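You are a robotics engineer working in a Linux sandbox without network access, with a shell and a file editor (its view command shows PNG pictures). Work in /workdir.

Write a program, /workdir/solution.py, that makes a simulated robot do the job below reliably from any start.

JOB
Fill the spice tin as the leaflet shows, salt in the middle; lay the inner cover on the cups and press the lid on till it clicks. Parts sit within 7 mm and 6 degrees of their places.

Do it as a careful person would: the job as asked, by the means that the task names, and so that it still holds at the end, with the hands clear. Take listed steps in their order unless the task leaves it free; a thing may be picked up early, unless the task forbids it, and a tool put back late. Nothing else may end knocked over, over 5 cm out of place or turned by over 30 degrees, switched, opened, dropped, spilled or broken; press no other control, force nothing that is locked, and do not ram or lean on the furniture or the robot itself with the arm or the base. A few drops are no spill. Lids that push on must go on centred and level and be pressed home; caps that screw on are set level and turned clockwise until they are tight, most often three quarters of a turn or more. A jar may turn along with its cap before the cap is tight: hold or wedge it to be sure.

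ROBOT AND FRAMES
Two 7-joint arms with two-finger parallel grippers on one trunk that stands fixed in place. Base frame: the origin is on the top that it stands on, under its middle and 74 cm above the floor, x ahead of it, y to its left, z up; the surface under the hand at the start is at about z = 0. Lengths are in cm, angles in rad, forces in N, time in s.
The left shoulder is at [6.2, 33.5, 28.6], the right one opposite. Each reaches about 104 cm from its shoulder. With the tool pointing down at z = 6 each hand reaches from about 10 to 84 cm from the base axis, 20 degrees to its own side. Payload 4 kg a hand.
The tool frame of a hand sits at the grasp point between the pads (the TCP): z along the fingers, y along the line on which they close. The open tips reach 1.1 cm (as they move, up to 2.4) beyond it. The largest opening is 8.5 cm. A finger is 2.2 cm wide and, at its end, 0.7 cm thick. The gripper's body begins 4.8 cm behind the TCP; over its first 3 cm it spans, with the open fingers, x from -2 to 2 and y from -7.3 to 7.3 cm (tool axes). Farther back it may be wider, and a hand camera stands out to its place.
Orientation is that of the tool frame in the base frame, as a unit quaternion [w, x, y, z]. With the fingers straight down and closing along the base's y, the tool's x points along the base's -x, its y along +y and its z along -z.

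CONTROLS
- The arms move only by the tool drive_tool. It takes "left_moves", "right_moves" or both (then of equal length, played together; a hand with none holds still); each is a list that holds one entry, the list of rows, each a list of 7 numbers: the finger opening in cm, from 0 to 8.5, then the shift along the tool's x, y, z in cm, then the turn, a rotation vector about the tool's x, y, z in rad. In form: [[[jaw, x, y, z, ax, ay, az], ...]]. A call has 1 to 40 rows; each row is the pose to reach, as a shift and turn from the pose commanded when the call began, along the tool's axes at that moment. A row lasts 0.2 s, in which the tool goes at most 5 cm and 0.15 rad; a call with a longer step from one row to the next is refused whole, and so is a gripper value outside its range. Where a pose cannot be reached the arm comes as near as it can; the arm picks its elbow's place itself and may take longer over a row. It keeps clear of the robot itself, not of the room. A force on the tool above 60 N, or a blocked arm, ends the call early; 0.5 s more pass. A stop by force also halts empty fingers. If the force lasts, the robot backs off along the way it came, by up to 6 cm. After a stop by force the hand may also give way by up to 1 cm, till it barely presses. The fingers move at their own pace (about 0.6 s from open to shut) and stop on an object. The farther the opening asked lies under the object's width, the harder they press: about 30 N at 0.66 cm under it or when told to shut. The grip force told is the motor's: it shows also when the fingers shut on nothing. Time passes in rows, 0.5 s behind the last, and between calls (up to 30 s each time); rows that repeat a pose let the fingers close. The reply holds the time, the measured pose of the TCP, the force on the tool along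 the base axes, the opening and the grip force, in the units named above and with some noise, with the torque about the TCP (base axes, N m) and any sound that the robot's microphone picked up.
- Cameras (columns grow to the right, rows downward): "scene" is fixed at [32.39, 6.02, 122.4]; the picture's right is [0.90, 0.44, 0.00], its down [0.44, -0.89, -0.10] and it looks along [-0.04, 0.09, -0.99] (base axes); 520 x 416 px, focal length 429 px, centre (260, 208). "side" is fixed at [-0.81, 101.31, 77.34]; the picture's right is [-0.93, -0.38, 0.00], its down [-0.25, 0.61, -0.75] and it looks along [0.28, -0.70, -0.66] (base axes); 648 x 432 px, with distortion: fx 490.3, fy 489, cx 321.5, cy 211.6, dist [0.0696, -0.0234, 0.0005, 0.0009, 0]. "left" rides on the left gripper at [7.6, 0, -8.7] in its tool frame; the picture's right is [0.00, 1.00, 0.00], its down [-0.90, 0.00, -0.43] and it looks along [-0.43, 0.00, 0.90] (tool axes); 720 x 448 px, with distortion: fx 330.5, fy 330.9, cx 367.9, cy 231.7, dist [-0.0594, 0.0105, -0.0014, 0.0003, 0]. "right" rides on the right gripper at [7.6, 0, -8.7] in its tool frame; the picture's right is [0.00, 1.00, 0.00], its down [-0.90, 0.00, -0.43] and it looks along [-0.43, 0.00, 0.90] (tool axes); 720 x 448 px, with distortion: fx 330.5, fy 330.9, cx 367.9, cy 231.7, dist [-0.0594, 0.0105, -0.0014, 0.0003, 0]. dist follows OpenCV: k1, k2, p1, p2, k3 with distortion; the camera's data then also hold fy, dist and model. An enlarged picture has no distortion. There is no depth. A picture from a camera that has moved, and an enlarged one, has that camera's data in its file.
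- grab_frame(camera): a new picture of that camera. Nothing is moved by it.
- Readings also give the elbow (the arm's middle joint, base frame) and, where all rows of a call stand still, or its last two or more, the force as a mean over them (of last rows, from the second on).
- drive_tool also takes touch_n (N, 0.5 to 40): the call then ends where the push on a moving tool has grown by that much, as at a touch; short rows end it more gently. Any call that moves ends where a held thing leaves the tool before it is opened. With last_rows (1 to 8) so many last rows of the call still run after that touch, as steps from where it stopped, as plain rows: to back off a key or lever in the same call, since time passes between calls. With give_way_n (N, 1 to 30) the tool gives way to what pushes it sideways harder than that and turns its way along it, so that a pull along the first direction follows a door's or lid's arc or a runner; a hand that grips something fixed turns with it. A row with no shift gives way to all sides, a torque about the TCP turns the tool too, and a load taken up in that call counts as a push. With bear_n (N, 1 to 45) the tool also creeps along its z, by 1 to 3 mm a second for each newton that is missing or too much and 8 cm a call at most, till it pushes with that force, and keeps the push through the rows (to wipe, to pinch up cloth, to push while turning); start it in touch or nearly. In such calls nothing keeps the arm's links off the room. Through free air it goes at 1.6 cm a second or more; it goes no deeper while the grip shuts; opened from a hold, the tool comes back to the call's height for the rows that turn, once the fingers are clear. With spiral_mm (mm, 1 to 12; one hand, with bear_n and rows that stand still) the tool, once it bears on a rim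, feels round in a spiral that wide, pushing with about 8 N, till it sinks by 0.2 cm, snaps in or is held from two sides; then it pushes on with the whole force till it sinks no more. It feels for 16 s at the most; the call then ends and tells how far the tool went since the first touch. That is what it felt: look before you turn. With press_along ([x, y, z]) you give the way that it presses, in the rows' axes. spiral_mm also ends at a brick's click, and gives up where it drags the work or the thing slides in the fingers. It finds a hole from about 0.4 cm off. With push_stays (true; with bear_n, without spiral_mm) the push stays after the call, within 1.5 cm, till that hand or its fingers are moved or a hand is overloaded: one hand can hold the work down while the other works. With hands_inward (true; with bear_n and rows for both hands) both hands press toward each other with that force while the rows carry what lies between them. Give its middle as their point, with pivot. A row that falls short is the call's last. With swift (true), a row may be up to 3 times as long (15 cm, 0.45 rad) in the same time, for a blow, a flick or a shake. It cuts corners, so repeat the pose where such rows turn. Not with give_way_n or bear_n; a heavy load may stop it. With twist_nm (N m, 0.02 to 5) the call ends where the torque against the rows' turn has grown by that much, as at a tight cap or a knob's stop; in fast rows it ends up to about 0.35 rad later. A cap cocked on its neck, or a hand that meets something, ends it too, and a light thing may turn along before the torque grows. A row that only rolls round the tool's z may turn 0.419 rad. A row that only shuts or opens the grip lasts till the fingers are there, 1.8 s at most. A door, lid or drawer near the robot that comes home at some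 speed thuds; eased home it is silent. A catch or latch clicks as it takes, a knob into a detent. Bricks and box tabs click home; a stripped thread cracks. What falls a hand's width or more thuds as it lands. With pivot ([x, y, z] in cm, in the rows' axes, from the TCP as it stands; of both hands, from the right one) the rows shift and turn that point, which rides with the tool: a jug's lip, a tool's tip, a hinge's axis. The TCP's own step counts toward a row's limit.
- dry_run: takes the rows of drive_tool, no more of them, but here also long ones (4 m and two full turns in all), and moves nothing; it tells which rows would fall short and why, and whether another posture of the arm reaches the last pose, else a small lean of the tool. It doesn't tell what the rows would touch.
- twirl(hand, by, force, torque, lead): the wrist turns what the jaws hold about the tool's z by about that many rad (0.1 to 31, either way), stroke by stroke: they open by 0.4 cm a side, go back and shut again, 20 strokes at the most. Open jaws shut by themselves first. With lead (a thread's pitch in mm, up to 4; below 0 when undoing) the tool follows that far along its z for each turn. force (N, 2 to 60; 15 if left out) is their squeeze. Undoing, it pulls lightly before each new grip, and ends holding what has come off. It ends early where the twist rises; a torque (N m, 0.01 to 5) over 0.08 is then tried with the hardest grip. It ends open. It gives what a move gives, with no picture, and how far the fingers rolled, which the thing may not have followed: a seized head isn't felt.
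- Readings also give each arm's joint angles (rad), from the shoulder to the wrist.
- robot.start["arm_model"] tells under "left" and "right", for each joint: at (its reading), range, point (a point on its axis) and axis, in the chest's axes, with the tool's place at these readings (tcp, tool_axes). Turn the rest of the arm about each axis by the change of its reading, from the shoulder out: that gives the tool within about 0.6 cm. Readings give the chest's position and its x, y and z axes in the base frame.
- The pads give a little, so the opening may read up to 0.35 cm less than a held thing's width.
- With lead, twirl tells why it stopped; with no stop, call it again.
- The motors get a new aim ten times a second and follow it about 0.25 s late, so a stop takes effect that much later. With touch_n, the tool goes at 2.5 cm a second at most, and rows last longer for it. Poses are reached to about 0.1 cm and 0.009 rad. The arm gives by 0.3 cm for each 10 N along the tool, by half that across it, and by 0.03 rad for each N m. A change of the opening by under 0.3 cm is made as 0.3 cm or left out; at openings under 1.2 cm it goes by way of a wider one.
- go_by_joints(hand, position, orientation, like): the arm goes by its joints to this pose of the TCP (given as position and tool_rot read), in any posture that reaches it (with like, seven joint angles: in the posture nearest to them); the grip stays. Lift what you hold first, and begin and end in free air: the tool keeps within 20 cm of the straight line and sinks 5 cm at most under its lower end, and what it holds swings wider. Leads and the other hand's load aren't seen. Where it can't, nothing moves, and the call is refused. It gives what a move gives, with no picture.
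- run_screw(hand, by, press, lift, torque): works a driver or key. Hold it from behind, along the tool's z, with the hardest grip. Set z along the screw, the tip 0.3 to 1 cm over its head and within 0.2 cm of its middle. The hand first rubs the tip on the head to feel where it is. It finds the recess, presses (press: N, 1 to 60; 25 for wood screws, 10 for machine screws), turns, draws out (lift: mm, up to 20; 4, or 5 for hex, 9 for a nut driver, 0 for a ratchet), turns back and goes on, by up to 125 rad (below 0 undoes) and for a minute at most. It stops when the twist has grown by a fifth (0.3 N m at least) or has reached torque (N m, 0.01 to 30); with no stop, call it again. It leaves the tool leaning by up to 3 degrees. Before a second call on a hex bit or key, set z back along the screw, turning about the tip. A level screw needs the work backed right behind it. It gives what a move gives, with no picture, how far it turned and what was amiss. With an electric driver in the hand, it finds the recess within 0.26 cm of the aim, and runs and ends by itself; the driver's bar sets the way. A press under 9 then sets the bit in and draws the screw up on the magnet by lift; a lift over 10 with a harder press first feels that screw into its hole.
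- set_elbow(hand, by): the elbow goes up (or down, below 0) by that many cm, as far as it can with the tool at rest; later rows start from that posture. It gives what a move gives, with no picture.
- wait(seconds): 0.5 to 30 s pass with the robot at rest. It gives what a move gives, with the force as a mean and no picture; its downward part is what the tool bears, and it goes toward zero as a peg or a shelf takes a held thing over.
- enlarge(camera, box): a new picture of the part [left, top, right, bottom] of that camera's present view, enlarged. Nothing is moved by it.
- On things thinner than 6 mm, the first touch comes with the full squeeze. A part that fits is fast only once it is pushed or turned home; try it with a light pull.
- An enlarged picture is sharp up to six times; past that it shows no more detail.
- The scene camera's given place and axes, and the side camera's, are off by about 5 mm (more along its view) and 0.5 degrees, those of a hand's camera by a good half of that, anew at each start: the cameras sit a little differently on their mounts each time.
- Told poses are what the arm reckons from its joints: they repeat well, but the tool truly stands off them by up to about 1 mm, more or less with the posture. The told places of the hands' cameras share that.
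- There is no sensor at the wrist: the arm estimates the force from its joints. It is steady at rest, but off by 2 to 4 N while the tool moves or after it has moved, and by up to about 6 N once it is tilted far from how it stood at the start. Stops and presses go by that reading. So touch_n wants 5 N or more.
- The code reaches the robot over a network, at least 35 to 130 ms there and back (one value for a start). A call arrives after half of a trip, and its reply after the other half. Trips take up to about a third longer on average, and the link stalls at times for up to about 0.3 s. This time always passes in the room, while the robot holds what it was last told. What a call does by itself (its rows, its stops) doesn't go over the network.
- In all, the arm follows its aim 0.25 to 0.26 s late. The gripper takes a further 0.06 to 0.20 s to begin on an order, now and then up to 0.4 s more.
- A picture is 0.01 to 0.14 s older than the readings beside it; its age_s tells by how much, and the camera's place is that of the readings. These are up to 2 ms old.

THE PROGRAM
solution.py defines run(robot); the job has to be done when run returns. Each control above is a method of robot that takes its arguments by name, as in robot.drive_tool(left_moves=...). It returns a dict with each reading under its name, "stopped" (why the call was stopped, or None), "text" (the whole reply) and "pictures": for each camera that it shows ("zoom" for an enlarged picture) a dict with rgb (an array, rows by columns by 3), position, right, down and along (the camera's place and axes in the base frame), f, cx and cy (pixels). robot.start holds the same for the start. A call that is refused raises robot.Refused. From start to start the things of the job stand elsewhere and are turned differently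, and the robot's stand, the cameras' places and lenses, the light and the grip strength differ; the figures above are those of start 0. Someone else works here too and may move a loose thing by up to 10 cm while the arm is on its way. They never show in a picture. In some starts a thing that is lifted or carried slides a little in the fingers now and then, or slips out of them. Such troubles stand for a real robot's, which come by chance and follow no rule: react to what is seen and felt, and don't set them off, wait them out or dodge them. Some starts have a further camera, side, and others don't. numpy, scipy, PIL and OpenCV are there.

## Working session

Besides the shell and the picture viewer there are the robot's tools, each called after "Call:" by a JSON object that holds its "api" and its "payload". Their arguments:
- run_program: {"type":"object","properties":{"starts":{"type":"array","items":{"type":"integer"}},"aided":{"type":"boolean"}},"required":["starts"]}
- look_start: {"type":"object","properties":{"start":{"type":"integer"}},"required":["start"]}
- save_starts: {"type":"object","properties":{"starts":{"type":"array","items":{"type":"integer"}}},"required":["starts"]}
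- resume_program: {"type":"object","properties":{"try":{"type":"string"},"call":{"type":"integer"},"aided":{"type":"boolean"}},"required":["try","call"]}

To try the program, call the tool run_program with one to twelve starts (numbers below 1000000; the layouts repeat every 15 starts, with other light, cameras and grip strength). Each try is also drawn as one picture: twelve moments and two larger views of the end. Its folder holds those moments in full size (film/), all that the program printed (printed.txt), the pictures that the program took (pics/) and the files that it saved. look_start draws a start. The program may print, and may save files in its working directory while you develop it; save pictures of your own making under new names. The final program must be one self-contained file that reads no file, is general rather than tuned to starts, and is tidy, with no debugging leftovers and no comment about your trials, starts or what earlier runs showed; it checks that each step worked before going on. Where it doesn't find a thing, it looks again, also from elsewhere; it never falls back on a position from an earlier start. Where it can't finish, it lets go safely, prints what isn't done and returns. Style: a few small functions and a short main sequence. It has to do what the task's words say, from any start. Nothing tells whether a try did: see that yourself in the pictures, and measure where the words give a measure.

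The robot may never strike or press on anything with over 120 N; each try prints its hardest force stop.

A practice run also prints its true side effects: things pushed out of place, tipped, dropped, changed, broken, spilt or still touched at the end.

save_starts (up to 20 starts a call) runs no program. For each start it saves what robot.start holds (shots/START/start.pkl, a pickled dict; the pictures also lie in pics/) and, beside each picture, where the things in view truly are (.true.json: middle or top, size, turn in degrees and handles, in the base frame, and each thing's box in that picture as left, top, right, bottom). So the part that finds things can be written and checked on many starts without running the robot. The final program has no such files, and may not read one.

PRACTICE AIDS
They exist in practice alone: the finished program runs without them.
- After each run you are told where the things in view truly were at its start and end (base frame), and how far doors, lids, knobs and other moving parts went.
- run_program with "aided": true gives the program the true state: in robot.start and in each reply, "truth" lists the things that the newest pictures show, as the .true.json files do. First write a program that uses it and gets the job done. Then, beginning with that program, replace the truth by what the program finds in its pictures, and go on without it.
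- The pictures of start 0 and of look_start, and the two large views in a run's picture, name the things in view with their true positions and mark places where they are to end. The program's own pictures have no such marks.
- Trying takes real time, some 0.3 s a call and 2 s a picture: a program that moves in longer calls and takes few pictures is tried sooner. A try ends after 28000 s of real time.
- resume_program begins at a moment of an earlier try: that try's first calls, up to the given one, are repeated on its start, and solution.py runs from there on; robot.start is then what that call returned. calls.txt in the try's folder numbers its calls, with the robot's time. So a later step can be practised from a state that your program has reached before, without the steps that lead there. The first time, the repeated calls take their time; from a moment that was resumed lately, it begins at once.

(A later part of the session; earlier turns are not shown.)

View /workdir/runs/039_start4014/pics/000_scene.png

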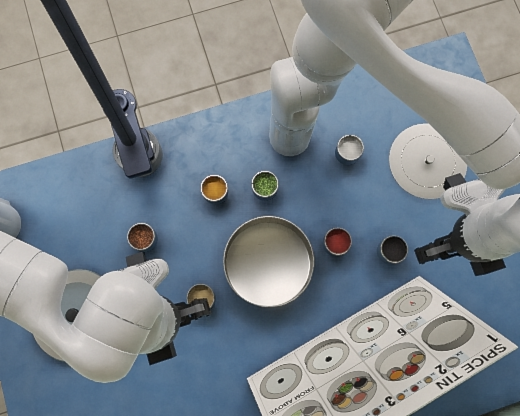

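```bash
cd /workdir; wc -l dev/main.py; cat dev/main.py | sed -n 1,420p
```

```text
1089 dev/main.py
"""Fill the spice tin as the leaflet shows, lay the inner cover on the cups and press the lid home.

Lengths are in cm and angles in rad. A pose of a hand is [x, y, z, heading, lean]: the place of the
TCP, the way that the camera side of the hand faces, and how far the wrist leans toward that side.
"""
import itertools
from collections import namedtuple
from contextlib import suppress

import cv2
import numpy as np
from scipy.ndimage import gaussian_filter1d, maximum_filter1d
from scipy.optimize import least_squares
from scipy.spatial.transform import Rotation

RING = ["coriander", "chilli", "turmeric", "cumin", "fennel", "mustard"]  # clockwise, chilli at the back
CUPS = RING + ["salt"]
PARTS = CUPS + ["cover", "lid"]
TABLE_COLOUR = (86, 114, 140)  # in the same light as the spices' colours
COLOURS = {"coriander": (139, 120, 83), "chilli": (115, 48, 42), "turmeric": (160, 114, 47),
           "cumin": (97, 67, 47), "fennel": (86, 107, 53), "mustard": (39, 37, 35), "salt": (166, 166, 155)}

# Outer size, the round edge that the cameras measure, where the pads hold it, its height in the tin.
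Shape = namedtuple("Shape", "radius height edge_radius edge_z hold_z hold_width seat_z")
CUP = Shape(2.85, 4.5, 2.71, 4.5, 3.9, 5.7, 0.4)
TIN = Shape(9.15, 7.4, 8.99, 7.4, None, None, None)
COVER = Shape(8.7, 1.9, 8.65, 0.35, 1.4, 1.85, 4.9)
LID = Shape(9.6, 3.8, 9.25, 1.6, 3.0, 2.75, 6.35)
SHAPES = {**dict.fromkeys(CUPS, CUP), "tin": TIN, "cover": COVER, "lid": LID}
LEAFLET_HALF_WIDTH, LEAFLET_DEPTH, LEAFLET_HEIGHT = 21.0, 19.3, 26.5

# How a thing is held: its width between the pads, and the pads' height and the lean that set it on the table.
Hold = namedtuple("Hold", "width z lean")

RING_RADIUS = 6.0
CRUISE, LOOK, PARK = 14.5, 17.0, 20.0  # heights of the TCP; at CRUISE a load clears the tin's rim
CUP_RELEASE = 7.1  # height of the TCP at which the finger tips are just above the other cups' rims
PAD, TIPS, WRIST = 1.4, 2.35, 31.0  # from the TCP on to the pads' hold and the shut tips, and back to the wrist
FINGER_ROOM = 1.2  # how much wider than a fallen thing the fingers open
UPPER_ARM, FOREARM = 42.0, 31.4
# The hand as balls: place in the tool frame, radius, and how far each moves with the opening.
BALLS = np.array([(x, side * y, z, radius, side * travel) for side in (-1, 1) for x, y, z, radius, travel in [
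    (0.7, 0.35, 1.4, 0.6, 0.5), (-0.7, 0.35, 1.4, 0.6, 0.5), (0, 1, -1.5, 1.3, 0.5), (0, 5.3, -5.5, 2.2, 0),
    (5, 2.5, -17, 3, 0)]] + [(0, 0, -8, 4, 0), (8.3, 0, -10, 2.5, 0)] + [(0, 0, -z, 4.7, 0) for z in (16, 23, WRIST)])
LEANS = np.array([0, 0.2, 0.35, 0.5, 0.6, -0.2, -0.35])
UP = np.array([0, 0, 1])
ATTEMPTS = 16
RANDOM = np.random.default_rng(0)


class Trouble(Exception):
    """A step did not work out, but may at another attempt."""


class Hopeless(Exception):
    """The job can't be finished."""


# ---------------------------------------------------------------- geometry

def unit(a):
    return np.stack([np.cos(a), np.sin(a)], -1)


def angle(v):
    return np.arctan2(v[..., 1], v[..., 0])


def norm(v):
    return np.linalg.norm(v, axis=-1)


def direction(v):
    return v / (norm(v)[..., None] + 1e-12)


def wrap(a):
    return (a + np.pi) % (2 * np.pi) - np.pi


def turns(count):
    return np.arange(count) * 2 * np.pi / count


def lattice(*ticks):
    return np.stack(np.meshgrid(*ticks, indexing="ij"), -1)


def combinations(*ticks):
    return lattice(*ticks).reshape(-1, len(ticks))


def join(xy, *rest):
    """Append coordinates to points, broadcasting them."""
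    return np.stack(np.broadcast_arrays(xy[..., 0], xy[..., 1], *rest), -1).astype(float)


def shortfall(value, wanted):
    return np.maximum(wanted - value, 0)


def axes(poses):
    """The tool's axes, as the columns of a matrix for each pose."""
    angles = join(poses[..., 3:], np.pi).reshape(-1, 3)
    return Rotation.from_euler("ZYX", angles).as_matrix().reshape(poses.shape[:-1] + (3, 3))


def at_height(poses, z):
    return join(poses, z, poses[..., 3], poses[..., 4])


def above(poses):
    return at_height(poses, np.maximum(poses[..., 2], CRUISE))


def holding(xy, z, heading, lean):
    """Poses that have the pads' hold at xy and z."""
    return join(xy + PAD * np.sin(lean)[..., None] * unit(heading), z + PAD * np.cos(lean), heading, lean)


def gap_to_cylinder(points, xy, radius, top, hollow=False):
    out = norm(points[..., :2] - xy) - radius
    return np.hypot(out if hollow else np.maximum(out, 0), np.maximum(points[..., 2] - top, 0))


# ---------------------------------------------------------------- vision: things that stand level

def project(pic, points):
    """The columns and rows at which a picture shows points."""
    ray = points - pic["position"]
    depth = np.maximum(ray @ pic["along"], 1e-3)
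    x, y = ray @ pic["right"] / depth, ray @ pic["down"] / depth
    k1, k2, p1, p2, k3 = pic.get("dist", np.zeros(5))
    r2 = np.minimum(x * x + y * y, 4)
    gain = 1 + r2 * (k1 + r2 * (k2 + r2 * k3))
    u = pic["f"] * (x * gain + 2 * p1 * x * y + p2 * (r2 + 2 * x * x)) + pic["cx"]
    v = pic.get("fy", pic["f"]) * (y * gain + 2 * p2 * x * y + p1 * (r2 + 2 * y * y)) + pic["cy"]
    return u.astype(np.float32), v.astype(np.float32)


def log_colours(rgb):
    return np.log(np.float32(rgb) + 20)


def sample(pic, points):
    """Log colours that a picture shows at a 2-D array of points; NaN outside the picture."""
    return cv2.remap(log_colours(pic["rgb"]), *project(pic, points), cv2.INTER_LINEAR, borderValue=(np.nan,) * 3)


def facing(pic, points, axis):
    """Frames round an axis, as rows: across the line of sight, away from the camera, along the axis toward it."""
    view = pic["position"] - points
    side = direction(np.cross(axis, view))
    return np.stack([side, np.cross(axis, side), axis * np.sign((axis * view).sum(-1, keepdims=True))], -2)


def view_grid(pic, cell):
    """Points that cover the part of the table that a picture shows."""
    height = pic["position"][2]
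    ticks = np.arange(-min(1.3 * height, 75), min(1.3 * height, 75), cell)
    return (pic["position"] - height / pic["along"][2] * pic["along"])[:2] + lattice(ticks, ticks)


def slopes(pic, grid, z):
    """Gradients, as complex numbers, of blueness, greenness and brightness in a level plane."""
    red, green, blue = cv2.split(cv2.GaussianBlur(sample(pic, join(grid, z)), (0, 0), 0.8))
    along_x, along_y = np.gradient([blue - red, green - red, 0.2 * (red + green + blue)], axis=(1, 2))
    return np.nan_to_num(along_x + 1j * along_y)


def ring_scores(pic, grid, shape):
    """How far round each grid point an edge of this shape runs, and how far it is bluer outside."""
    def correlate(field, kernel):
        return sum(cv2.filter2D(np.float32(part(field)), -1, np.float32(part(kernel))) for part in (np.real, np.imag))
    cell = grid[1, 0, 0] - grid[0, 0, 0]
    reach = int(shape.edge_radius / cell) + 2
    offsets = lattice(*[np.arange(-reach, reach + 1) * cell] * 2)
    ring = np.maximum(1.2 * cell - np.abs(norm(offsets) - shape.edge_radius), 0)
    ring, outward = ring / ring.sum(), np.exp(1j * angle(offsets))
    slope = slopes(pic, grid, shape.edge_z)
    roundness = correlate((slope ** 2).sum(0) / ((np.abs(slope) ** 2).sum(0) + 0.04 ** 2), ring * outward ** 2)
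    return roundness, correlate(slope[0] / np.hypot(np.abs(slope[0]), 0.06), ring * outward)


def colour_cast(pic):
    """How far light and camera shift the log colours of a picture, judged by the blue table."""
    pixels = log_colours(np.vstack([pic["rgb"][::4, ::4].reshape(-1, 3), TABLE_COLOUR]))
    return np.median(pixels[pixels[:, 2] - pixels[:, 0] > 0.25], axis=0) - log_colours(TABLE_COLOUR)


def colour_misfit(pic, mouth, axis, colours):
    """How unlike each of these colours the inside of a cup's mouth is; hue counts for more than brightness."""
    disc = np.linspace(0.5, 2.1, 5)[:, None, None] * unit(turns(24))
    seen = sample(pic, mouth + disc @ facing(pic, mouth, axis)[:2]).reshape(-1, 3)
    offsets = seen[np.argsort(seen.sum(1))][40:108].mean(0) - colour_cast(pic) - log_colours(colours)
    return np.nan_to_num(np.hypot(norm(np.diff(offsets)), 0.25 * offsets.mean(1)), nan=1)


def spice_at(pic, mouth):
    """The spice whose colour shows in an upright cup's mouth, or None."""
    misfit = colour_misfit(pic, mouth, UP, list(COLOURS.values()))
    return list(COLOURS)[misfit.argmin()] if misfit.min() < 0.25 else None


def identify(pic, shape, xy):
    """Name the round thing at a place. Only the lid has a black middle."""
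    if shape is CUP:
        return spice_at(pic, join(xy, CUP.edge_z))
    rings = join(xy + [[[0.6]], [[4.5]]] * unit(turns(24)), shape.edge_z)
    middle, around = np.median(sample(pic, rings)[..., 1], axis=1)
    names = {LID: "lid"} if middle < min(around - 0.4, np.log(110)) else {TIN: "tin", COVER: "cover"}
    return names.get(shape)


def detect(pic, tin=None):
    """Names and rough places of the things on the blue table and of cups in the tin, clearest last."""
    grid, found = view_grid(pic, 0.25), []
    for shape, needed in ((CUP, 0.68), (TIN, 0.55), (COVER, 0.55), (LID, 0.55)):
        roundness, bluer = ring_scores(pic, grid, shape)
        if shape is CUP and tin is not None:
            bluer[norm(grid - tin) < TIN.radius - CUP.radius + 0.5] = 1
        score = np.minimum(roundness, bluer)
        peaks = (score > needed) & (score == cv2.dilate(score, np.ones((25, 25))))
        found += [(s, identify(pic, shape, xy), xy) for s, xy in zip(score[peaks], grid[peaks])]
    return [(name, xy) for _, name, xy in sorted(found, key=lambda f: f[0]) if name]


def edge_strength(pic, shape, xy, z, spokes, radii):
    """Along spokes round a place: the bright line of a thin rim, or the step at a disc's edge."""
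    colours = sample(pic, join(xy + spokes[:, None] * radii[:, None], z))
    blur = max(0.05, norm(np.r_[xy, z] - pic["position"]) / pic["f"]) / (radii[1] - radii[0])
    if shape in (CUP, TIN):
        strength = -blur ** 2 * gaussian_filter1d(colours.min(-1), blur, order=2, mode="nearest")
    else:
        strength = 0.4 * blur * norm(gaussian_filter1d(colours, blur, axis=1, order=1, mode="nearest"))
    return np.nan_to_num(strength)


def fit_circle(pic, shape, xy, z, reaches=(0.9, 0.15)):
    """Centre and radius of the shape's edge near a place, at height z, and the share of it that shows."""
    spokes, step, radius = unit(turns(120)), 0.025, shape.edge_radius
    each = np.arange(len(spokes))
    for reach in reaches:
        radii = radius + np.arange(-2 * reach - 0.4, 2 * reach + 0.4, step)
        strength = edge_strength(pic, shape, xy, z, spokes, radii)
        votes = np.tanh(strength / 0.06)
        shifts = reach * combinations(*[np.linspace(-1, 1, 21)] * 2, np.linspace(-0.4, 0.4, 9))
        ahead = shifts[:, :2] @ spokes.T
        meets = ahead + np.sqrt((radius + shifts[:, 2:]) ** 2 - norm(shifts[:, :2])[:, None] ** 2 + ahead ** 2)
        widened = maximum_filter1d(votes, 1 + 2 * int(reach / 40 / step))
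        best = widened[each, np.rint((meets - radii[0]) / step).astype(int)].sum(1).argmax()
        peak = np.where(np.abs(radii - meets[best, :, None]) < 0.1, strength, -np.inf).argmax(1)
        points, weights = xy + spokes * radii[peak, None], votes[each, peak].clip(0)
        xy, radius = xy + shifts[best, :2], radius + shifts[best, 2]
    fit = least_squares(lambda c: weights * (norm(points - c[:2]) - c[2]), np.r_[xy, radius],
                        loss="cauchy", f_scale=0.03).x
    return fit[:2], fit[2], np.mean(weights * (np.abs(norm(points - fit[:2]) - fit[2]) < 0.05))


def measure(pic, shape, xy, foot=0.0, needed=0.35):
    """The exact place of a level thing near xy with its foot at that height, or None if it is not there."""
    centre, radius, share = fit_circle(pic, shape, xy, foot + shape.edge_z)
    return centre if share > needed and abs(radius - shape.edge_radius) < 0.2 else None


def find_leaflet(pics):
    """The middle of the leaflet's lower edge and the way from there to its back, as [x, y, angle]."""
    across, up = np.linspace(-0.9, 0.9, 12), np.linspace(0.05, 0.7, 6)
    border = np.array([(u, 0, 0, -1) for u in across] + [(side, v, side, 0) for side in (-1, 1) for v in up])
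    slant = np.hypot(LEAFLET_DEPTH, LEAFLET_HEIGHT)

    def whiteness(pic, guesses, margin):
        u = border[:, :1] * LEAFLET_HALF_WIDTH + margin * border[:, 2:3]
        v = border[:, 1:2] + margin * border[:, 3:] / slant
        xy = guesses[:, None, :2] + u * unit(guesses[:, 2:] + np.pi / 2) + v * LEAFLET_DEPTH * unit(guesses[:, 2:])
        return sample(pic, join(xy, np.maximum(v[:, 0], 0) * LEAFLET_HEIGHT)).min(-1)

    polar = combinations(np.arange(-2, 2, 0.05), np.arange(21, 85, 3), np.arange(-1, 1.1, 0.17))
    guesses = join(polar[:, 1:2] * unit(polar[:, 0]), polar[:, 0] + polar[:, 2])
    steps = combinations(*[np.linspace(-1, 1, 5)] * 3) * [0.8, 0.8, 0.04]
    for margin in (3, 1.6, 0.9, 0.6):
        contrast = [whiteness(pic, guesses, -margin) - whiteness(pic, guesses, margin) for pic in pics]
        best = guesses[np.argsort(-np.nansum(np.tanh(3 * np.array(contrast)), (0, 2)))[:100]]
        guesses = (best[:, None] + margin * steps).reshape(-1, 3)
    return best[0]


def square_to_table(pic, way):
    """The direction along the table's edges that is nearest to a given one."""
    slope = slopes(pic, view_grid(pic, 0.5), 0)[0]
    offsets = wrap(4 * (np.angle(slope) - way)) / 4
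    votes, bounds = np.histogram(offsets, 180, (-np.pi / 4, np.pi / 4), weights=np.abs(slope) ** 2)
    votes = gaussian_filter1d(votes, 2, mode="wrap") * (np.abs(bounds[1:]) < 0.3)
    return way + bounds[votes.argmax():][:2].mean()


# ---------------------------------------------------------------- vision: things that have fallen
# A lie is [x, y, z, axis]: the point half way between a thing's foot and its edge, and its axis.

def edge_field(pic, known_edges):
    """For each pixel, the doubled direction of the edge there, as long as that edge is clear and unexplained."""
    down, right = np.gradient(cv2.GaussianBlur(log_colours(pic["rgb"]), (0, 0), 1), axis=(0, 1))
    slope = down - 1j * right
    field = (slope ** 2).sum(-1) / ((np.abs(slope) ** 2).sum(-1) + 0.02 ** 2)
    rings = [middle + join(SHAPES[name].edge_radius * unit(turns(48)), 0) for name, middle in known_edges.items()]
    known = [np.int32(np.column_stack(project(pic, ring)).clip(-5000, 5000)) for ring in rings]
    return cv2.polylines(np.float32(np.dstack([field.real, field.imag])), known, True, (0, 0), 6)


def outline_match(pic, field, shape, lies):
    """How well edges run along the near end, the flanks and the far end of a thing in each lie."""
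    half = shape.edge_z / 2
    flank = join(np.array([shape.radius, 0]), np.linspace(half, -half, 2 + int(14 * half / shape.radius))[1:-1])
    near, far = join(shape.edge_radius * unit(turns(28)), half), join(shape.radius * unit(-turns(26)[:14]), -half)
    outline = np.vstack([near, flank, far, -flank]) @ facing(pic, lies[:, :3], lies[:, 3:])
    u, v = project(pic, lies[:, None, :3] + outline)
    way = unit(2 * np.arctan2(np.gradient(v, axis=1), np.gradient(u, axis=1)))
    return (cv2.remap(field, u, v, cv2.INTER_LINEAR) * way).sum(-1).mean(1)


def fit_lie(room, pics, name, xy):
    """The lie near xy that all pictures bear out best, and how well they do."""
    def resting(axis):
        return shape.edge_z / 2 * np.abs(axis[:, 2]) + shape.radius * norm(axis[:, :2])
    shape, fields = SHAPES[name], [edge_field(pic, room.edges()) for pic in pics]
    count, scale = 30000, np.repeat([1, 1 / shape.radius], 3)
    tilt = RANDOM.uniform(0, 2.4 if shape is CUP else 0.9, count).clip(0, np.pi / 2)
    axis = join(np.sin(tilt)[:, None] * unit(RANDOM.uniform(0, 2 * np.pi, count)), np.cos(tilt))
    lies = np.c_[xy + RANDOM.uniform(-13, 13, (count, 2)), resting(axis) + RANDOM.uniform(-8, 8, count).clip(0), axis]
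    for blur in (0.5, 0.4, 0.3, 0.22, 0.16, 0.11, 0.08, 0.05):
        lies[:, 3:] = direction(lies[:, 3:]) * np.copysign(1, lies[:, 5:])
        score = np.mean([outline_match(pic, cv2.GaussianBlur(field, (0, 0), 13 * blur), shape, lies)
                         for pic, field in zip(pics, fields)], 0)
        score[(lies[:, 2] < resting(lies[:, 3:]) - 0.4) | ~room.can_lie(name, lies[:, :3])] = -1
        ranked = lies[np.argsort(-score)]
        unlike = np.sort(np.unique(ranked // (4 * blur * scale), axis=0, return_index=True)[1])
        kept = ranked[unlike[:int(2000 * blur)], None]
        lies = kept + blur * scale * np.linspace(0, 1.2, 30)[:, None] * RANDOM.normal(size=(len(kept), 30, 6))
        lies = lies.reshape(-1, 6)
    return ranked[0], score.max()


def mouth_of(pics, name, lie):
    """The way that a fallen cup's mouth points, or None if neither end looks clearly more like its spice."""
    def misfit(axis):
        mouth, shades = lie[:3] + CUP.edge_z / 2 * axis, np.linspace(0.2, 1.1, 10)[:, None] * COLOURS[name]
        return min((colour_misfit(pic, mouth, axis, shades).min() for pic in pics
                    if direction(pic["position"] - mouth) @ axis > 0.35), default=0.26)
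    axis = min((lie[3:], -lie[3:]), key=misfit)
    return axis if misfit(axis) < 0.6 * misfit(-axis) else None


# ---------------------------------------------------------------- the room and the hands

class Room:
    """The robot's last readings, and where the things were last seen."""

    def __init__(self, robot):
        self.robot, self.readings = robot, dict(robot.start)
        self.hands = [Hand(self, "right"), Hand(self, "left")]
        pics = [robot.start["pictures"][camera] for camera in ("scene", "right", "left")]
        self.leaflet = find_leaflet(pics)
        self.back = square_to_table(pics[0], self.leaflet[2])
        self.at, self.lost, self.free_spots = {}, set(SHAPES), None
        self.fallen, self.tried = {}, []  # how things lie that have fallen, and the grips tried on such things
        self.clicked = self.stirred = False  # the lid was heard to click; the tin needs another look
        for pic in pics:
            self.note(pic)

    def call(self, control, **arguments):
        try:
            reply = getattr(self.robot, control)(**arguments)
        except self.robot.Refused as refusal:
            raise Trouble(f"{control} was refused: {refusal}") from refusal
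        self.readings.update(reply)
        return reply

    def overview(self):
        return self.note(self.call("grab_frame", camera="scene")["pictures"]["scene"])

    def note(self, pic):
        """What a picture shows, but for the leaflet's drawings and what is held; follow moves on the table."""
        seen = {}
        for name, xy in detect(pic, self.at.get("tin")):
            sight = np.linspace(pic["position"], np.r_[xy, SHAPES[name].edge_z], 60)
            held = any(hand.load == name for hand in self.hands)
            if self.gap_to_leaflet(sight).min() > 0 and not held and not self.is_other_cup(name, xy):
                seen[name] = xy
        for name in sorted(seen, key="tin".__ne__):
            if name != "tin" and self.over_tin(seen[name]):  # things get there only by hand
                news = False
            elif name in self.lost:
                news = name not in self.at or name == "tin"  # anything else may have fallen, and needs a closer look
            elif name == "salt" and self.lost:  # a cup that has fallen on its head looks like the salt
                news = False
            else:
                moved = not self.in_tin(name) and norm(seen[name] - self.at[name]) > 2
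                news = moved and measure(pic, SHAPES[name], seen[name]) is not None
            if news:
                self.put(name, seen[name])
        return seen

    def put(self, name, xy):
        if name == "tin":
            for inside in filter(self.in_tin, self.at):
                self.at[inside] = self.at[inside] + xy - self.at["tin"]
        self.at[name] = xy
        self.lost.discard(name)

    def is_other_cup(self, name, xy):
        """Whether what looks like this cup stands where another one is known to."""
        others = set(CUPS) - self.lost - {name}
        return name in CUPS and any(norm(xy - self.at[other]) < CUP.radius for other in others)

    def over_tin(self, xy):
        return "tin" in self.at and norm(xy - self.at["tin"]) < TIN.radius - 1

    def in_tin(self, name):
        return name != "tin" and self.over_tin(self.at[name])
```

```bash
cd /workdir; sed -n 420,780p dev/main.py
```

```text
    def foot(self, name):
        return SHAPES[name].seat_z if self.in_tin(name) else 0

    def in_place(self, name):
        there = name not in self.lost and self.in_tin(name)
        return there and norm(self.at[name] - self.at["tin"] - self.slot(name)) < (0.35 if name in RING else 0.45)

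    def slot(self, name):
        """The way from the tin's middle to a thing's place in the leaflet."""
        return RING_RADIUS * unit(self.back + (1 - RING.index(name)) * np.pi / 3) if name in RING else np.zeros(2)

    def seat(self, name):
        """Where to set a thing into the tin; a cup gives way a little to the other cups."""
        spots = self.slot(name) + combinations(*[np.linspace(-0.4, 0.4, 33)] * 2)
        cost = norm(spots - self.slot(name)) ** 2 + 50 * shortfall(RING_RADIUS, norm(spots)) ** 2
        for other in filter(self.in_tin, CUPS if name in CUPS else []):
            if other != name:
                cost += 10 * shortfall(norm(self.at["tin"] + spots - self.at[other]), RING_RADIUS) ** 2
        return self.at["tin"] + spots[cost.argmin()]

    def edges(self):
        """The middles of the round edges of all things whose places are known."""
        return {name: np.r_[xy, self.foot(name) + SHAPES[name].edge_z]
                for name, xy in self.at.items() if name not in self.lost}

    def can_lie(self, name, middles):
        """Whether a fallen thing can have its middle there: not in mid-air, nor where a look-alike stands."""
        shape = SHAPES[name]
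        fits = np.minimum(self.gap_to_things(middles, name), middles[:, 2]) < shape.radius + 1.4
        for other, edge in self.edges().items():
            if (other in CUPS) == (name in CUPS):
                fits &= norm(middles + shape.edge_z / 2 * UP - edge) > (4.5 if shape is CUP else 0.9)
        return fits & (self.gap_to_fixtures(middles) > 1.5)

    def gap_to_leaflet(self, points):
        offset, z = points[..., :2] - self.leaflet[:2], points[..., 2]
        behind, aside = offset @ unit(self.leaflet[2]), offset @ unit(self.leaflet[2] + np.pi / 2)
        over_face = (z * LEAFLET_DEPTH - behind * LEAFLET_HEIGHT) / np.hypot(LEAFLET_DEPTH, LEAFLET_HEIGHT)
        return np.max([over_face, np.abs(aside) - LEAFLET_HALF_WIDTH, z - LEAFLET_HEIGHT], 0)

    def gap_to_wall(self, points):
        return LEAFLET_DEPTH + 3 - (points[..., :2] - self.leaflet[:2]) @ unit(self.back)

    def gap_to_fixtures(self, points):
        """Distance to the leaflet, the wall behind it, the robot's mast and its arms' pedestals."""
        posts = [((0, 0), 5, 10), ((-5, 0), 4, 11), ((0, 0), 3, 200)] + [(h.shoulder[:2], 5, 34) for h in self.hands]
        return np.min([self.gap_to_wall(points), self.gap_to_leaflet(points)] +
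                      [gap_to_cylinder(points, *post) for post in posts], 0)

    def gap_to_things(self, points, but):
        return np.min([gap_to_cylinder(points - self.foot(name) * UP, xy, *SHAPES[name][:2], hollow=name == "tin")
                       for name, xy in self.at.items() if name != but], 0)


class Hand:
    """One arm with its gripper and camera."""

    def __init__(self, room, side):
        self.room, self.side = room, side
        first_joint = room.robot.start["arm_model"][side]["point"][0]
        self.shoulder = np.r_[first_joint[:2], 0] + room.readings["chest position"]
        self.jaw, self.camera_shift, self.parked, self.setbacks = 8.5, np.zeros(3), False, 0
        self.load = self.hold = self.load_offset = None  # what is held, how, and where its foot is in the tool frame

    def read(self, key):
        return np.array(self.room.readings[f"{self.side}_{key}"])

    def rotation(self):
        return Rotation.from_quat(np.roll(self.read("tool_rot"), -1))

    def pose(self):
        return np.r_[self.read("position"), self.rotation().as_euler("ZYX")[:2]]

    def other(self):
        return next(hand for hand in self.room.hands if hand is not self)

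    def picture(self):
        pic = self.room.call("grab_frame", camera=self.side)["pictures"][self.side]
        return {**pic, "position": pic["position"] + self.rotation().apply(self.camera_shift)}

    def wrist(self, poses):
        return poses[..., :3] - WRIST * axes(poses)[..., 2] - self.shoulder

    def twist(self, poses):
        return wrap(poses[..., 3] - angle(self.wrist(poses)))

    def slack(self, poses):
        """About how many cm the arm is from its limits, from turning over, the mast, the other arm and the wall."""
        wrist, twist = self.wrist(poses), np.abs(self.twist(poses))
        span, out = norm(wrist), norm(wrist[..., :2])
        spread = np.arccos(np.clip((UPPER_ARM ** 2 + span ** 2 - FOREARM ** 2) / (2 * UPPER_ARM * span), -1, 1))
        nearest = np.clip(-wrist[..., :2] @ self.shoulder[:2] / out ** 2, 0, 1)[..., None] * wrist[..., :2]
        swing = np.minimum(6 + 9 * twist + 25 * np.abs(poses[..., 4]), 28)  # of the elbow, to either side
        elbow = self.room.gap_to_wall(self.shoulder + wrist / 2) - swing * np.abs(np.sin(angle(wrist) - self.room.back))
        return np.min([span - 25.3, 72 - span, 10 * (2.75 - twist), 10 * (2.7 - np.abs(angle(wrist))),
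                       40 * (np.arctan2(out, wrist[..., 2]) - spread), norm(self.shoulder[:2] + nearest) - 8.5,
                       norm((wrist + self.shoulder - self.other().shoulder)[..., :2]) - 16, elbow - 8], 0)

    def clearance(self, poses, jaw, but=None):
        """Room round the hand and its load; the loose things count too if `but` names one to leave out."""
        x, y, z, radius, travel = BALLS.T
        in_tool = np.stack(np.broadcast_arrays(x, y + np.multiply.outer(jaw, travel), z), -1)
        points = poses[..., None, :3] + in_tool @ np.swapaxes(axes(poses), -1, -2)
        gap = np.where(points[..., 2] > radius + 0.3, self.room.gap_to_fixtures(points), 0)
        if but:
            gap = np.minimum(gap, self.room.gap_to_things(points, but))
        gap = (gap - radius).min(-1)
        if self.load:
            shape = SHAPES[self.load]
            edge = join(poses[..., None, :2] + shape.radius * unit(turns(12)), poses[..., 2:3] - shape.hold_z - PAD)
            gap = np.minimum(gap, self.room.gap_to_fixtures(edge).min(-1) - 0.5)
        return gap

    def strain(self, poses, jaw, but=None):
        """A cost for working at each pose; infinite where the hand can't be there or above it."""
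        slack = np.minimum(self.slack(poses), self.slack(above(poses)))
        gap = np.minimum(self.clearance(poses, jaw, but), self.clearance(above(poses), jaw))
        cost = 2 * shortfall(gap, 3) + shortfall(slack, 3) + 0.03 * norm(self.wrist(poses))
        cost += 0.5 * np.abs(self.twist(poses)) + 12 * np.abs(poses[..., 4])
        return np.where((slack > 0) & (gap > 0.2), cost, np.inf)

    def route(self, goal):
        """A path to above the goal: an arc round the shoulder, bent to keep clear of everything."""
        ends = above(np.array([self.pose(), goal]))
        wrists = self.wrist(ends)
        t = np.linspace(0, 1, 25)[:, None]
        arc = np.c_[1 - t, t] @ np.c_[angle(wrists), norm(wrists[:, :2]), ends[:, 2], self.twist(ends), ends[:, 4]]
        bends, best = np.c_[3 * t * (1 - t) ** 2, 3 * t ** 2 * (1 - t)], np.zeros((2, 5))
        for spread in (1, 1, 0.6, 0.4, 0.25, 0.15):
            changes = RANDOM.normal(size=(150, 2, 5)) * [0.5, 25, 12, 2, 0]
            tries = best + np.linspace(0, spread, 150)[:, None, None] * changes
            azimuth, out, z, twist, lean = np.moveaxis(arc + bends @ tries, -1, 0)
            wrist = self.shoulder[:2] + out[..., None] * unit(azimuth)
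            tcp = wrist - WRIST * np.sin(lean)[..., None] * unit(azimuth + twist)
            paths = above(join(tcp, z, azimuth + twist, lean))
            gap = np.minimum(self.clearance(paths, self.jaw), norm(tcp - self.other().pose()[:2]) - 16)
            risk = shortfall(gap, 5) ** 2 + 30 * shortfall(gap, 1) + 10 * shortfall(self.slack(paths), 1) ** 2
            choice = (norm(np.diff(paths, axis=1) * [1, 1, 2, 5, 0]).sum(1) + risk.sum(1)).argmin()
            best = tries[choice]
        return paths[choice] if gap[choice].min() > min(0.2, gap[choice, 0] - 0.1) else None

    def rows(self, path):
        back = self.rotation().inv()
        turn = (back * Rotation.from_matrix(axes(path))).as_rotvec()
        for previous, this in zip(turn, turn[1:]):
            if norm(this - previous) > np.pi:  # past half a circle, keep turning the same way round
                this *= 1 - 2 * np.pi / norm(this)
        return np.c_[np.full(len(path), self.jaw), back.apply(path[:, :3] - self.read("position")), turn].tolist()

    def drive(self, rows, **options):
        """Play rows and tell whether they were stopped; a load that has left the fingers is Trouble."""
        reply = self.room.call("drive_tool", **{f"{self.side}_moves": [rows]}, **options)
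        sounds = "".join(line for line in reply["text"].splitlines() if line.startswith("heard"))
        self.room.clicked |= self.load == "lid" and ("snap" in sounds or "click" in sounds)
        slipped = "left the tool" in (reply["stopped"] or "")
        if self.load and (slipped or self.read("grip_width") < self.hold.width - 0.5):
            name, self.load = self.load, None
            self.room.at[name], self.room.stirred = self.pose()[:2], True
            self.room.lost.add(name)
            raise Trouble(f"the {name} is not in the fingers")
        return bool(reply["stopped"])

    def set_jaw(self, jaw):
        self.jaw = jaw
        self.drive([[jaw, 0, 0, 0, 0, 0, 0]] * 3)

    def follow(self, path, pace, **options):
        """Go through poses at so many cm a row, easing in and out; tell whether the last was reached."""
        path = np.vstack([self.pose(), path])
        path[:, 3] = np.unwrap(path[:, 3])
        steps = np.diff(path, axis=0)
        rows_to = np.r_[0, np.cumsum(np.maximum(norm(steps[:, :3]) / pace, norm(steps[:, 3:]) / 0.12) + 1e-6)]
        calls = int(np.ceil(max(rows_to[-1] / 36, norm(steps[:, 3:]).sum() / 2.6)))
        speed = np.r_[0.3, 0.7, np.ones(int(rows_to[-1] / calls)), 0.7, 0.3]
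        self.parked = False
        for call in range(calls):
            marks = (call + np.cumsum(speed) / speed.sum()) * rows_to[-1] / calls
            if self.drive(self.rows(np.stack([np.interp(marks, rows_to, part) for part in path.T], 1)), **options):
                return False
        return norm(self.pose()[:3] - path[-1, :3]) < 1.2

    def move(self, path, pace):
        if not self.follow(path, pace):
            self.setbacks += 1
            raise Trouble(f"the {self.side} hand did not get where it was sent")

    def feel_down(self, path, pace, enough, force=6):
        """Sink along a path until a touch; tell whether that was low enough. An early touch is tried again."""
        for _ in range(2):
            self.follow(path, pace, touch_n=force)
            if self.pose()[2] < enough:
                return True
        return False

    def rise(self, height=CRUISE):
        """Lift the hand straight up and, if the arm can go no farther that way, on a slant toward more room."""
        if self.pose()[2] < height - 0.5 and not self.follow(at_height(self.pose(), height), 2):
            slants = join(self.pose()[:2] + 3 * unit(turns(12)), height, *self.pose()[3:])
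            self.move(slants[self.slack(slants).argmax()], 1)

    def raise_elbow(self):
        """Bring the elbow back over the line from shoulder to wrist, where the planning takes it to be."""
        aside = unit(angle(self.wrist(self.pose())) + np.pi / 2)
        if abs((self.read("elbow") - self.shoulder)[:2] @ aside) > 12:
            self.room.call("set_elbow", hand=self.side, by=30)

    def in_reach(self, path):
        return "every row is in reach" in self.room.call("dry_run", **{f"{self.side}_moves": [self.rows(path)]})["text"]

    def travel(self, poses, costs):
        """Go above the cheapest pose that the arm can get to, and return that pose."""
        self.rise()
        self.raise_elbow()
        poses, costs = poses.reshape(-1, 5), costs.flatten()
        for _ in range(min(12, np.isfinite(costs).sum())):
            goal, costs[costs.argmin()] = poses[costs.argmin()], np.inf
            path = self.route(goal)
            if path is not None and self.in_reach(np.vstack([path, goal])):
                self.move(path, 3.5)
                return goal
            costs += shortfall(norm(self.wrist(poses) - self.wrist(goal)), 10)  # then try something unlike it
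        self.setbacks += 1
        raise Trouble(f"the {self.side} hand finds no way")

    def go_above(self, poses, costs):
        self.other().park()
        return self.travel(poses, costs)

    def park(self):
        """Stand off to the side, away from the tin and the other arm."""
        if not self.parked:
            azimuth, out = combinations(np.arange(-2.6, 2.6, 0.1), [28, 36]).T
            poses = join(self.shoulder[:2] + out[:, None] * unit(azimuth), PARK, azimuth, 0)
            away = np.minimum(norm(poses[:, :2] - self.room.at.get("tin", self.room.leaflet[:2])), 50)
            away += np.minimum(norm(poses[:, :2] - self.other().shoulder[:2]), 70)
            cramped = shortfall(self.clearance(poses, self.jaw), 6)
            self.travel(poses, self.strain(poses, self.jaw) + 3 * np.abs(azimuth) + 3 * cramped - 0.5 * away)
            self.parked = True


def cheapest(options):
    """The best of several (hand, poses, costs); a hand that has been held up counts for less."""
    hand, poses, costs = min(options, key=lambda option: option[2].min() + 10 * option[0].setbacks)
    if np.isinf(costs.min()):
        raise Trouble("neither hand gets there")
    return hand, poses, costs


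def hand_at_work(room):
    return min(room.hands, key=lambda hand: hand.parked + 2 * hand.setbacks)


# ---------------------------------------------------------------- looking

def confirm(room, pic, name, xy):
    """Measure a thing that should stand level near xy, on the table or in its seat; tell whether it does."""
    shape = SHAPES[name]
    foot = shape.seat_z if name != "tin" and room.over_tin(xy) else 0
    xy = measure(pic, shape, xy, foot, 0.5 if foot else 0.35)
    loose_lid = name == "lid" and foot and not room.clicked
    if xy is None or loose_lid or room.is_other_cup(name, xy):
        room.lost.add(name)
    elif shape is CUP and spice_at(pic, join(xy, foot + CUP.edge_z)) != name:
        room.lost.add(name)
    else:
        room.put(name, xy)
    return name not in room.lost


def locate(room, pic, name):
    """The exact place of a thing; it is Trouble if it is no longer where it was."""
    was = room.at[name]
    if not confirm(room, pic, name, room.note(pic).get(name, was)) or norm(room.at[name] - was) > 2.2:
        raise Trouble(f"the {name} is not where it was")
    return room.at[name]


def look_at(room, xy, way, distance):
    """A picture of a place from that far off in that direction, or from as near to there as a hand gets."""
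    poses = join(xy + (distance - np.arange(0, 17, 4))[:, None, None] * unit(turns(24)), LOOK, turns(24), 0)
    miss = norm(poses[..., :2] - xy - distance * unit(way)) + 10 * np.abs(wrap(turns(24) - way))
    hand, poses, costs = cheapest([(hand, poses, hand.strain(poses, 8.5) + miss + 15 * hand.parked)
                                   for hand in room.hands])
    hand.jaw = 8.5
    hand.go_above(poses, costs)
    return hand.picture()


def search_at(room, name, xy):
    """Look round a place for a thing that stands level, and failing that for one that has fallen."""
    shape, pics, may_have_fallen = SHAPES[name], [], name in room.at and name != "tin"
    for way in hand_at_work(room).pose()[3] + turns(3 if may_have_fallen else 1):
        pics.append(look_at(room, xy, way, 5))
        for thing, guess in room.note(pics[-1]).items():
            if thing in room.lost:
                confirm(room, pics[-1], thing, guess)
        if name not in room.lost or confirm(room, pics[-1], name, xy):
            return
    if not may_have_fallen:
        return
    lie, match = fit_lie(room, pics, name, xy)
    if match < 0.38:
        return
    pics += [look_at(room, lie[:2], way, 10 if shape is CUP else 3) for way in angle(lie[3:]) + turns(2)]
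    if lie[5] > 0.99 and any(confirm(room, pic, name, lie[:2]) for pic in pics):
        return
    lie, match = fit_lie(room, pics, name, lie[:2])
    if match > 0.42:
        room.fallen[name] = lie, mouth_of(pics, name, lie) if shape is CUP else lie[3:]


def find(room, name):
    """Make sure that a thing's place is known, looking for it ever farther from where it was."""
    last, visited = room.at.get(name, room.at.get("tin", room.leaflet[:2])), []
    places = sorted(last + combinations(*[np.arange(-32, 33, 16)] * 2), key=lambda xy: norm(xy - last))
    while name in room.lost and name not in room.fallen:
        if not places:
            raise Hopeless(f"the {name} is nowhere to be seen")
        hint = room.overview().get(name)
        visited.append(hint if hint is not None and all(norm(hint - xy) > 5 for xy in visited) else places.pop(0))
        with suppress(Trouble):
            search_at(room, name, visited[-1])


def look_into_tin(hand, twist=0.0):
    """A picture of the whole tin from above its middle."""
    find(hand.room, "tin")
    poses = join(hand.room.at["tin"], LOOK, turns(24), 0)
    hand.jaw = 8.5
    hand.go_above(poses, hand.strain(poses, 8.5) + 5 * np.abs(hand.twist(poses) - twist))
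    return hand.picture()


def calibrate(hand):
    """Work out how the camera sits on the hand, from three looks at the tin with the hand turned between."""
    room, terms, misses = hand.room, [], []
    for twist in (np.pi / 2, 0, -np.pi / 2):
        pic = look_into_tin(hand, twist)
        centre, radius, share = fit_circle(pic, TIN, room.at["tin"], TIN.edge_z, (2.2, 0.5, 0.15))
        if share < 0.5:
            room.lost.add("tin")
            raise Trouble("the tin is not where it was")
        rim = pic["position"] + (np.r_[centre, TIN.edge_z] - pic["position"]) * TIN.edge_radius / radius
        terms += [np.c_[hand.rotation().as_matrix(), -np.eye(3, 2)]]
        misses += [TIN.edge_z * UP - rim]
    terms, misses = np.vstack(terms), np.concatenate(misses)
    shift, tin = np.split(np.linalg.lstsq(terms, misses, rcond=None)[0], [3])
    if np.abs(terms @ np.r_[shift, tin] - misses).max() > 0.2:
        raise Trouble("the looks at the tin disagree")
    hand.camera_shift += shift
    room.put("tin", tin)


def inspect(hand):
    """Measure the tin and the top layer of what lies in it."""
    room, pic = hand.room, look_into_tin(hand)
    layers = [list(filter(room.in_tin, layer)) for layer in (["lid"], ["cover"], CUPS)]
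    if not room.in_tin("lid"):
        locate(room, pic, "tin")
    seen = {} if room.in_tin("cover") else room.note(pic)
```

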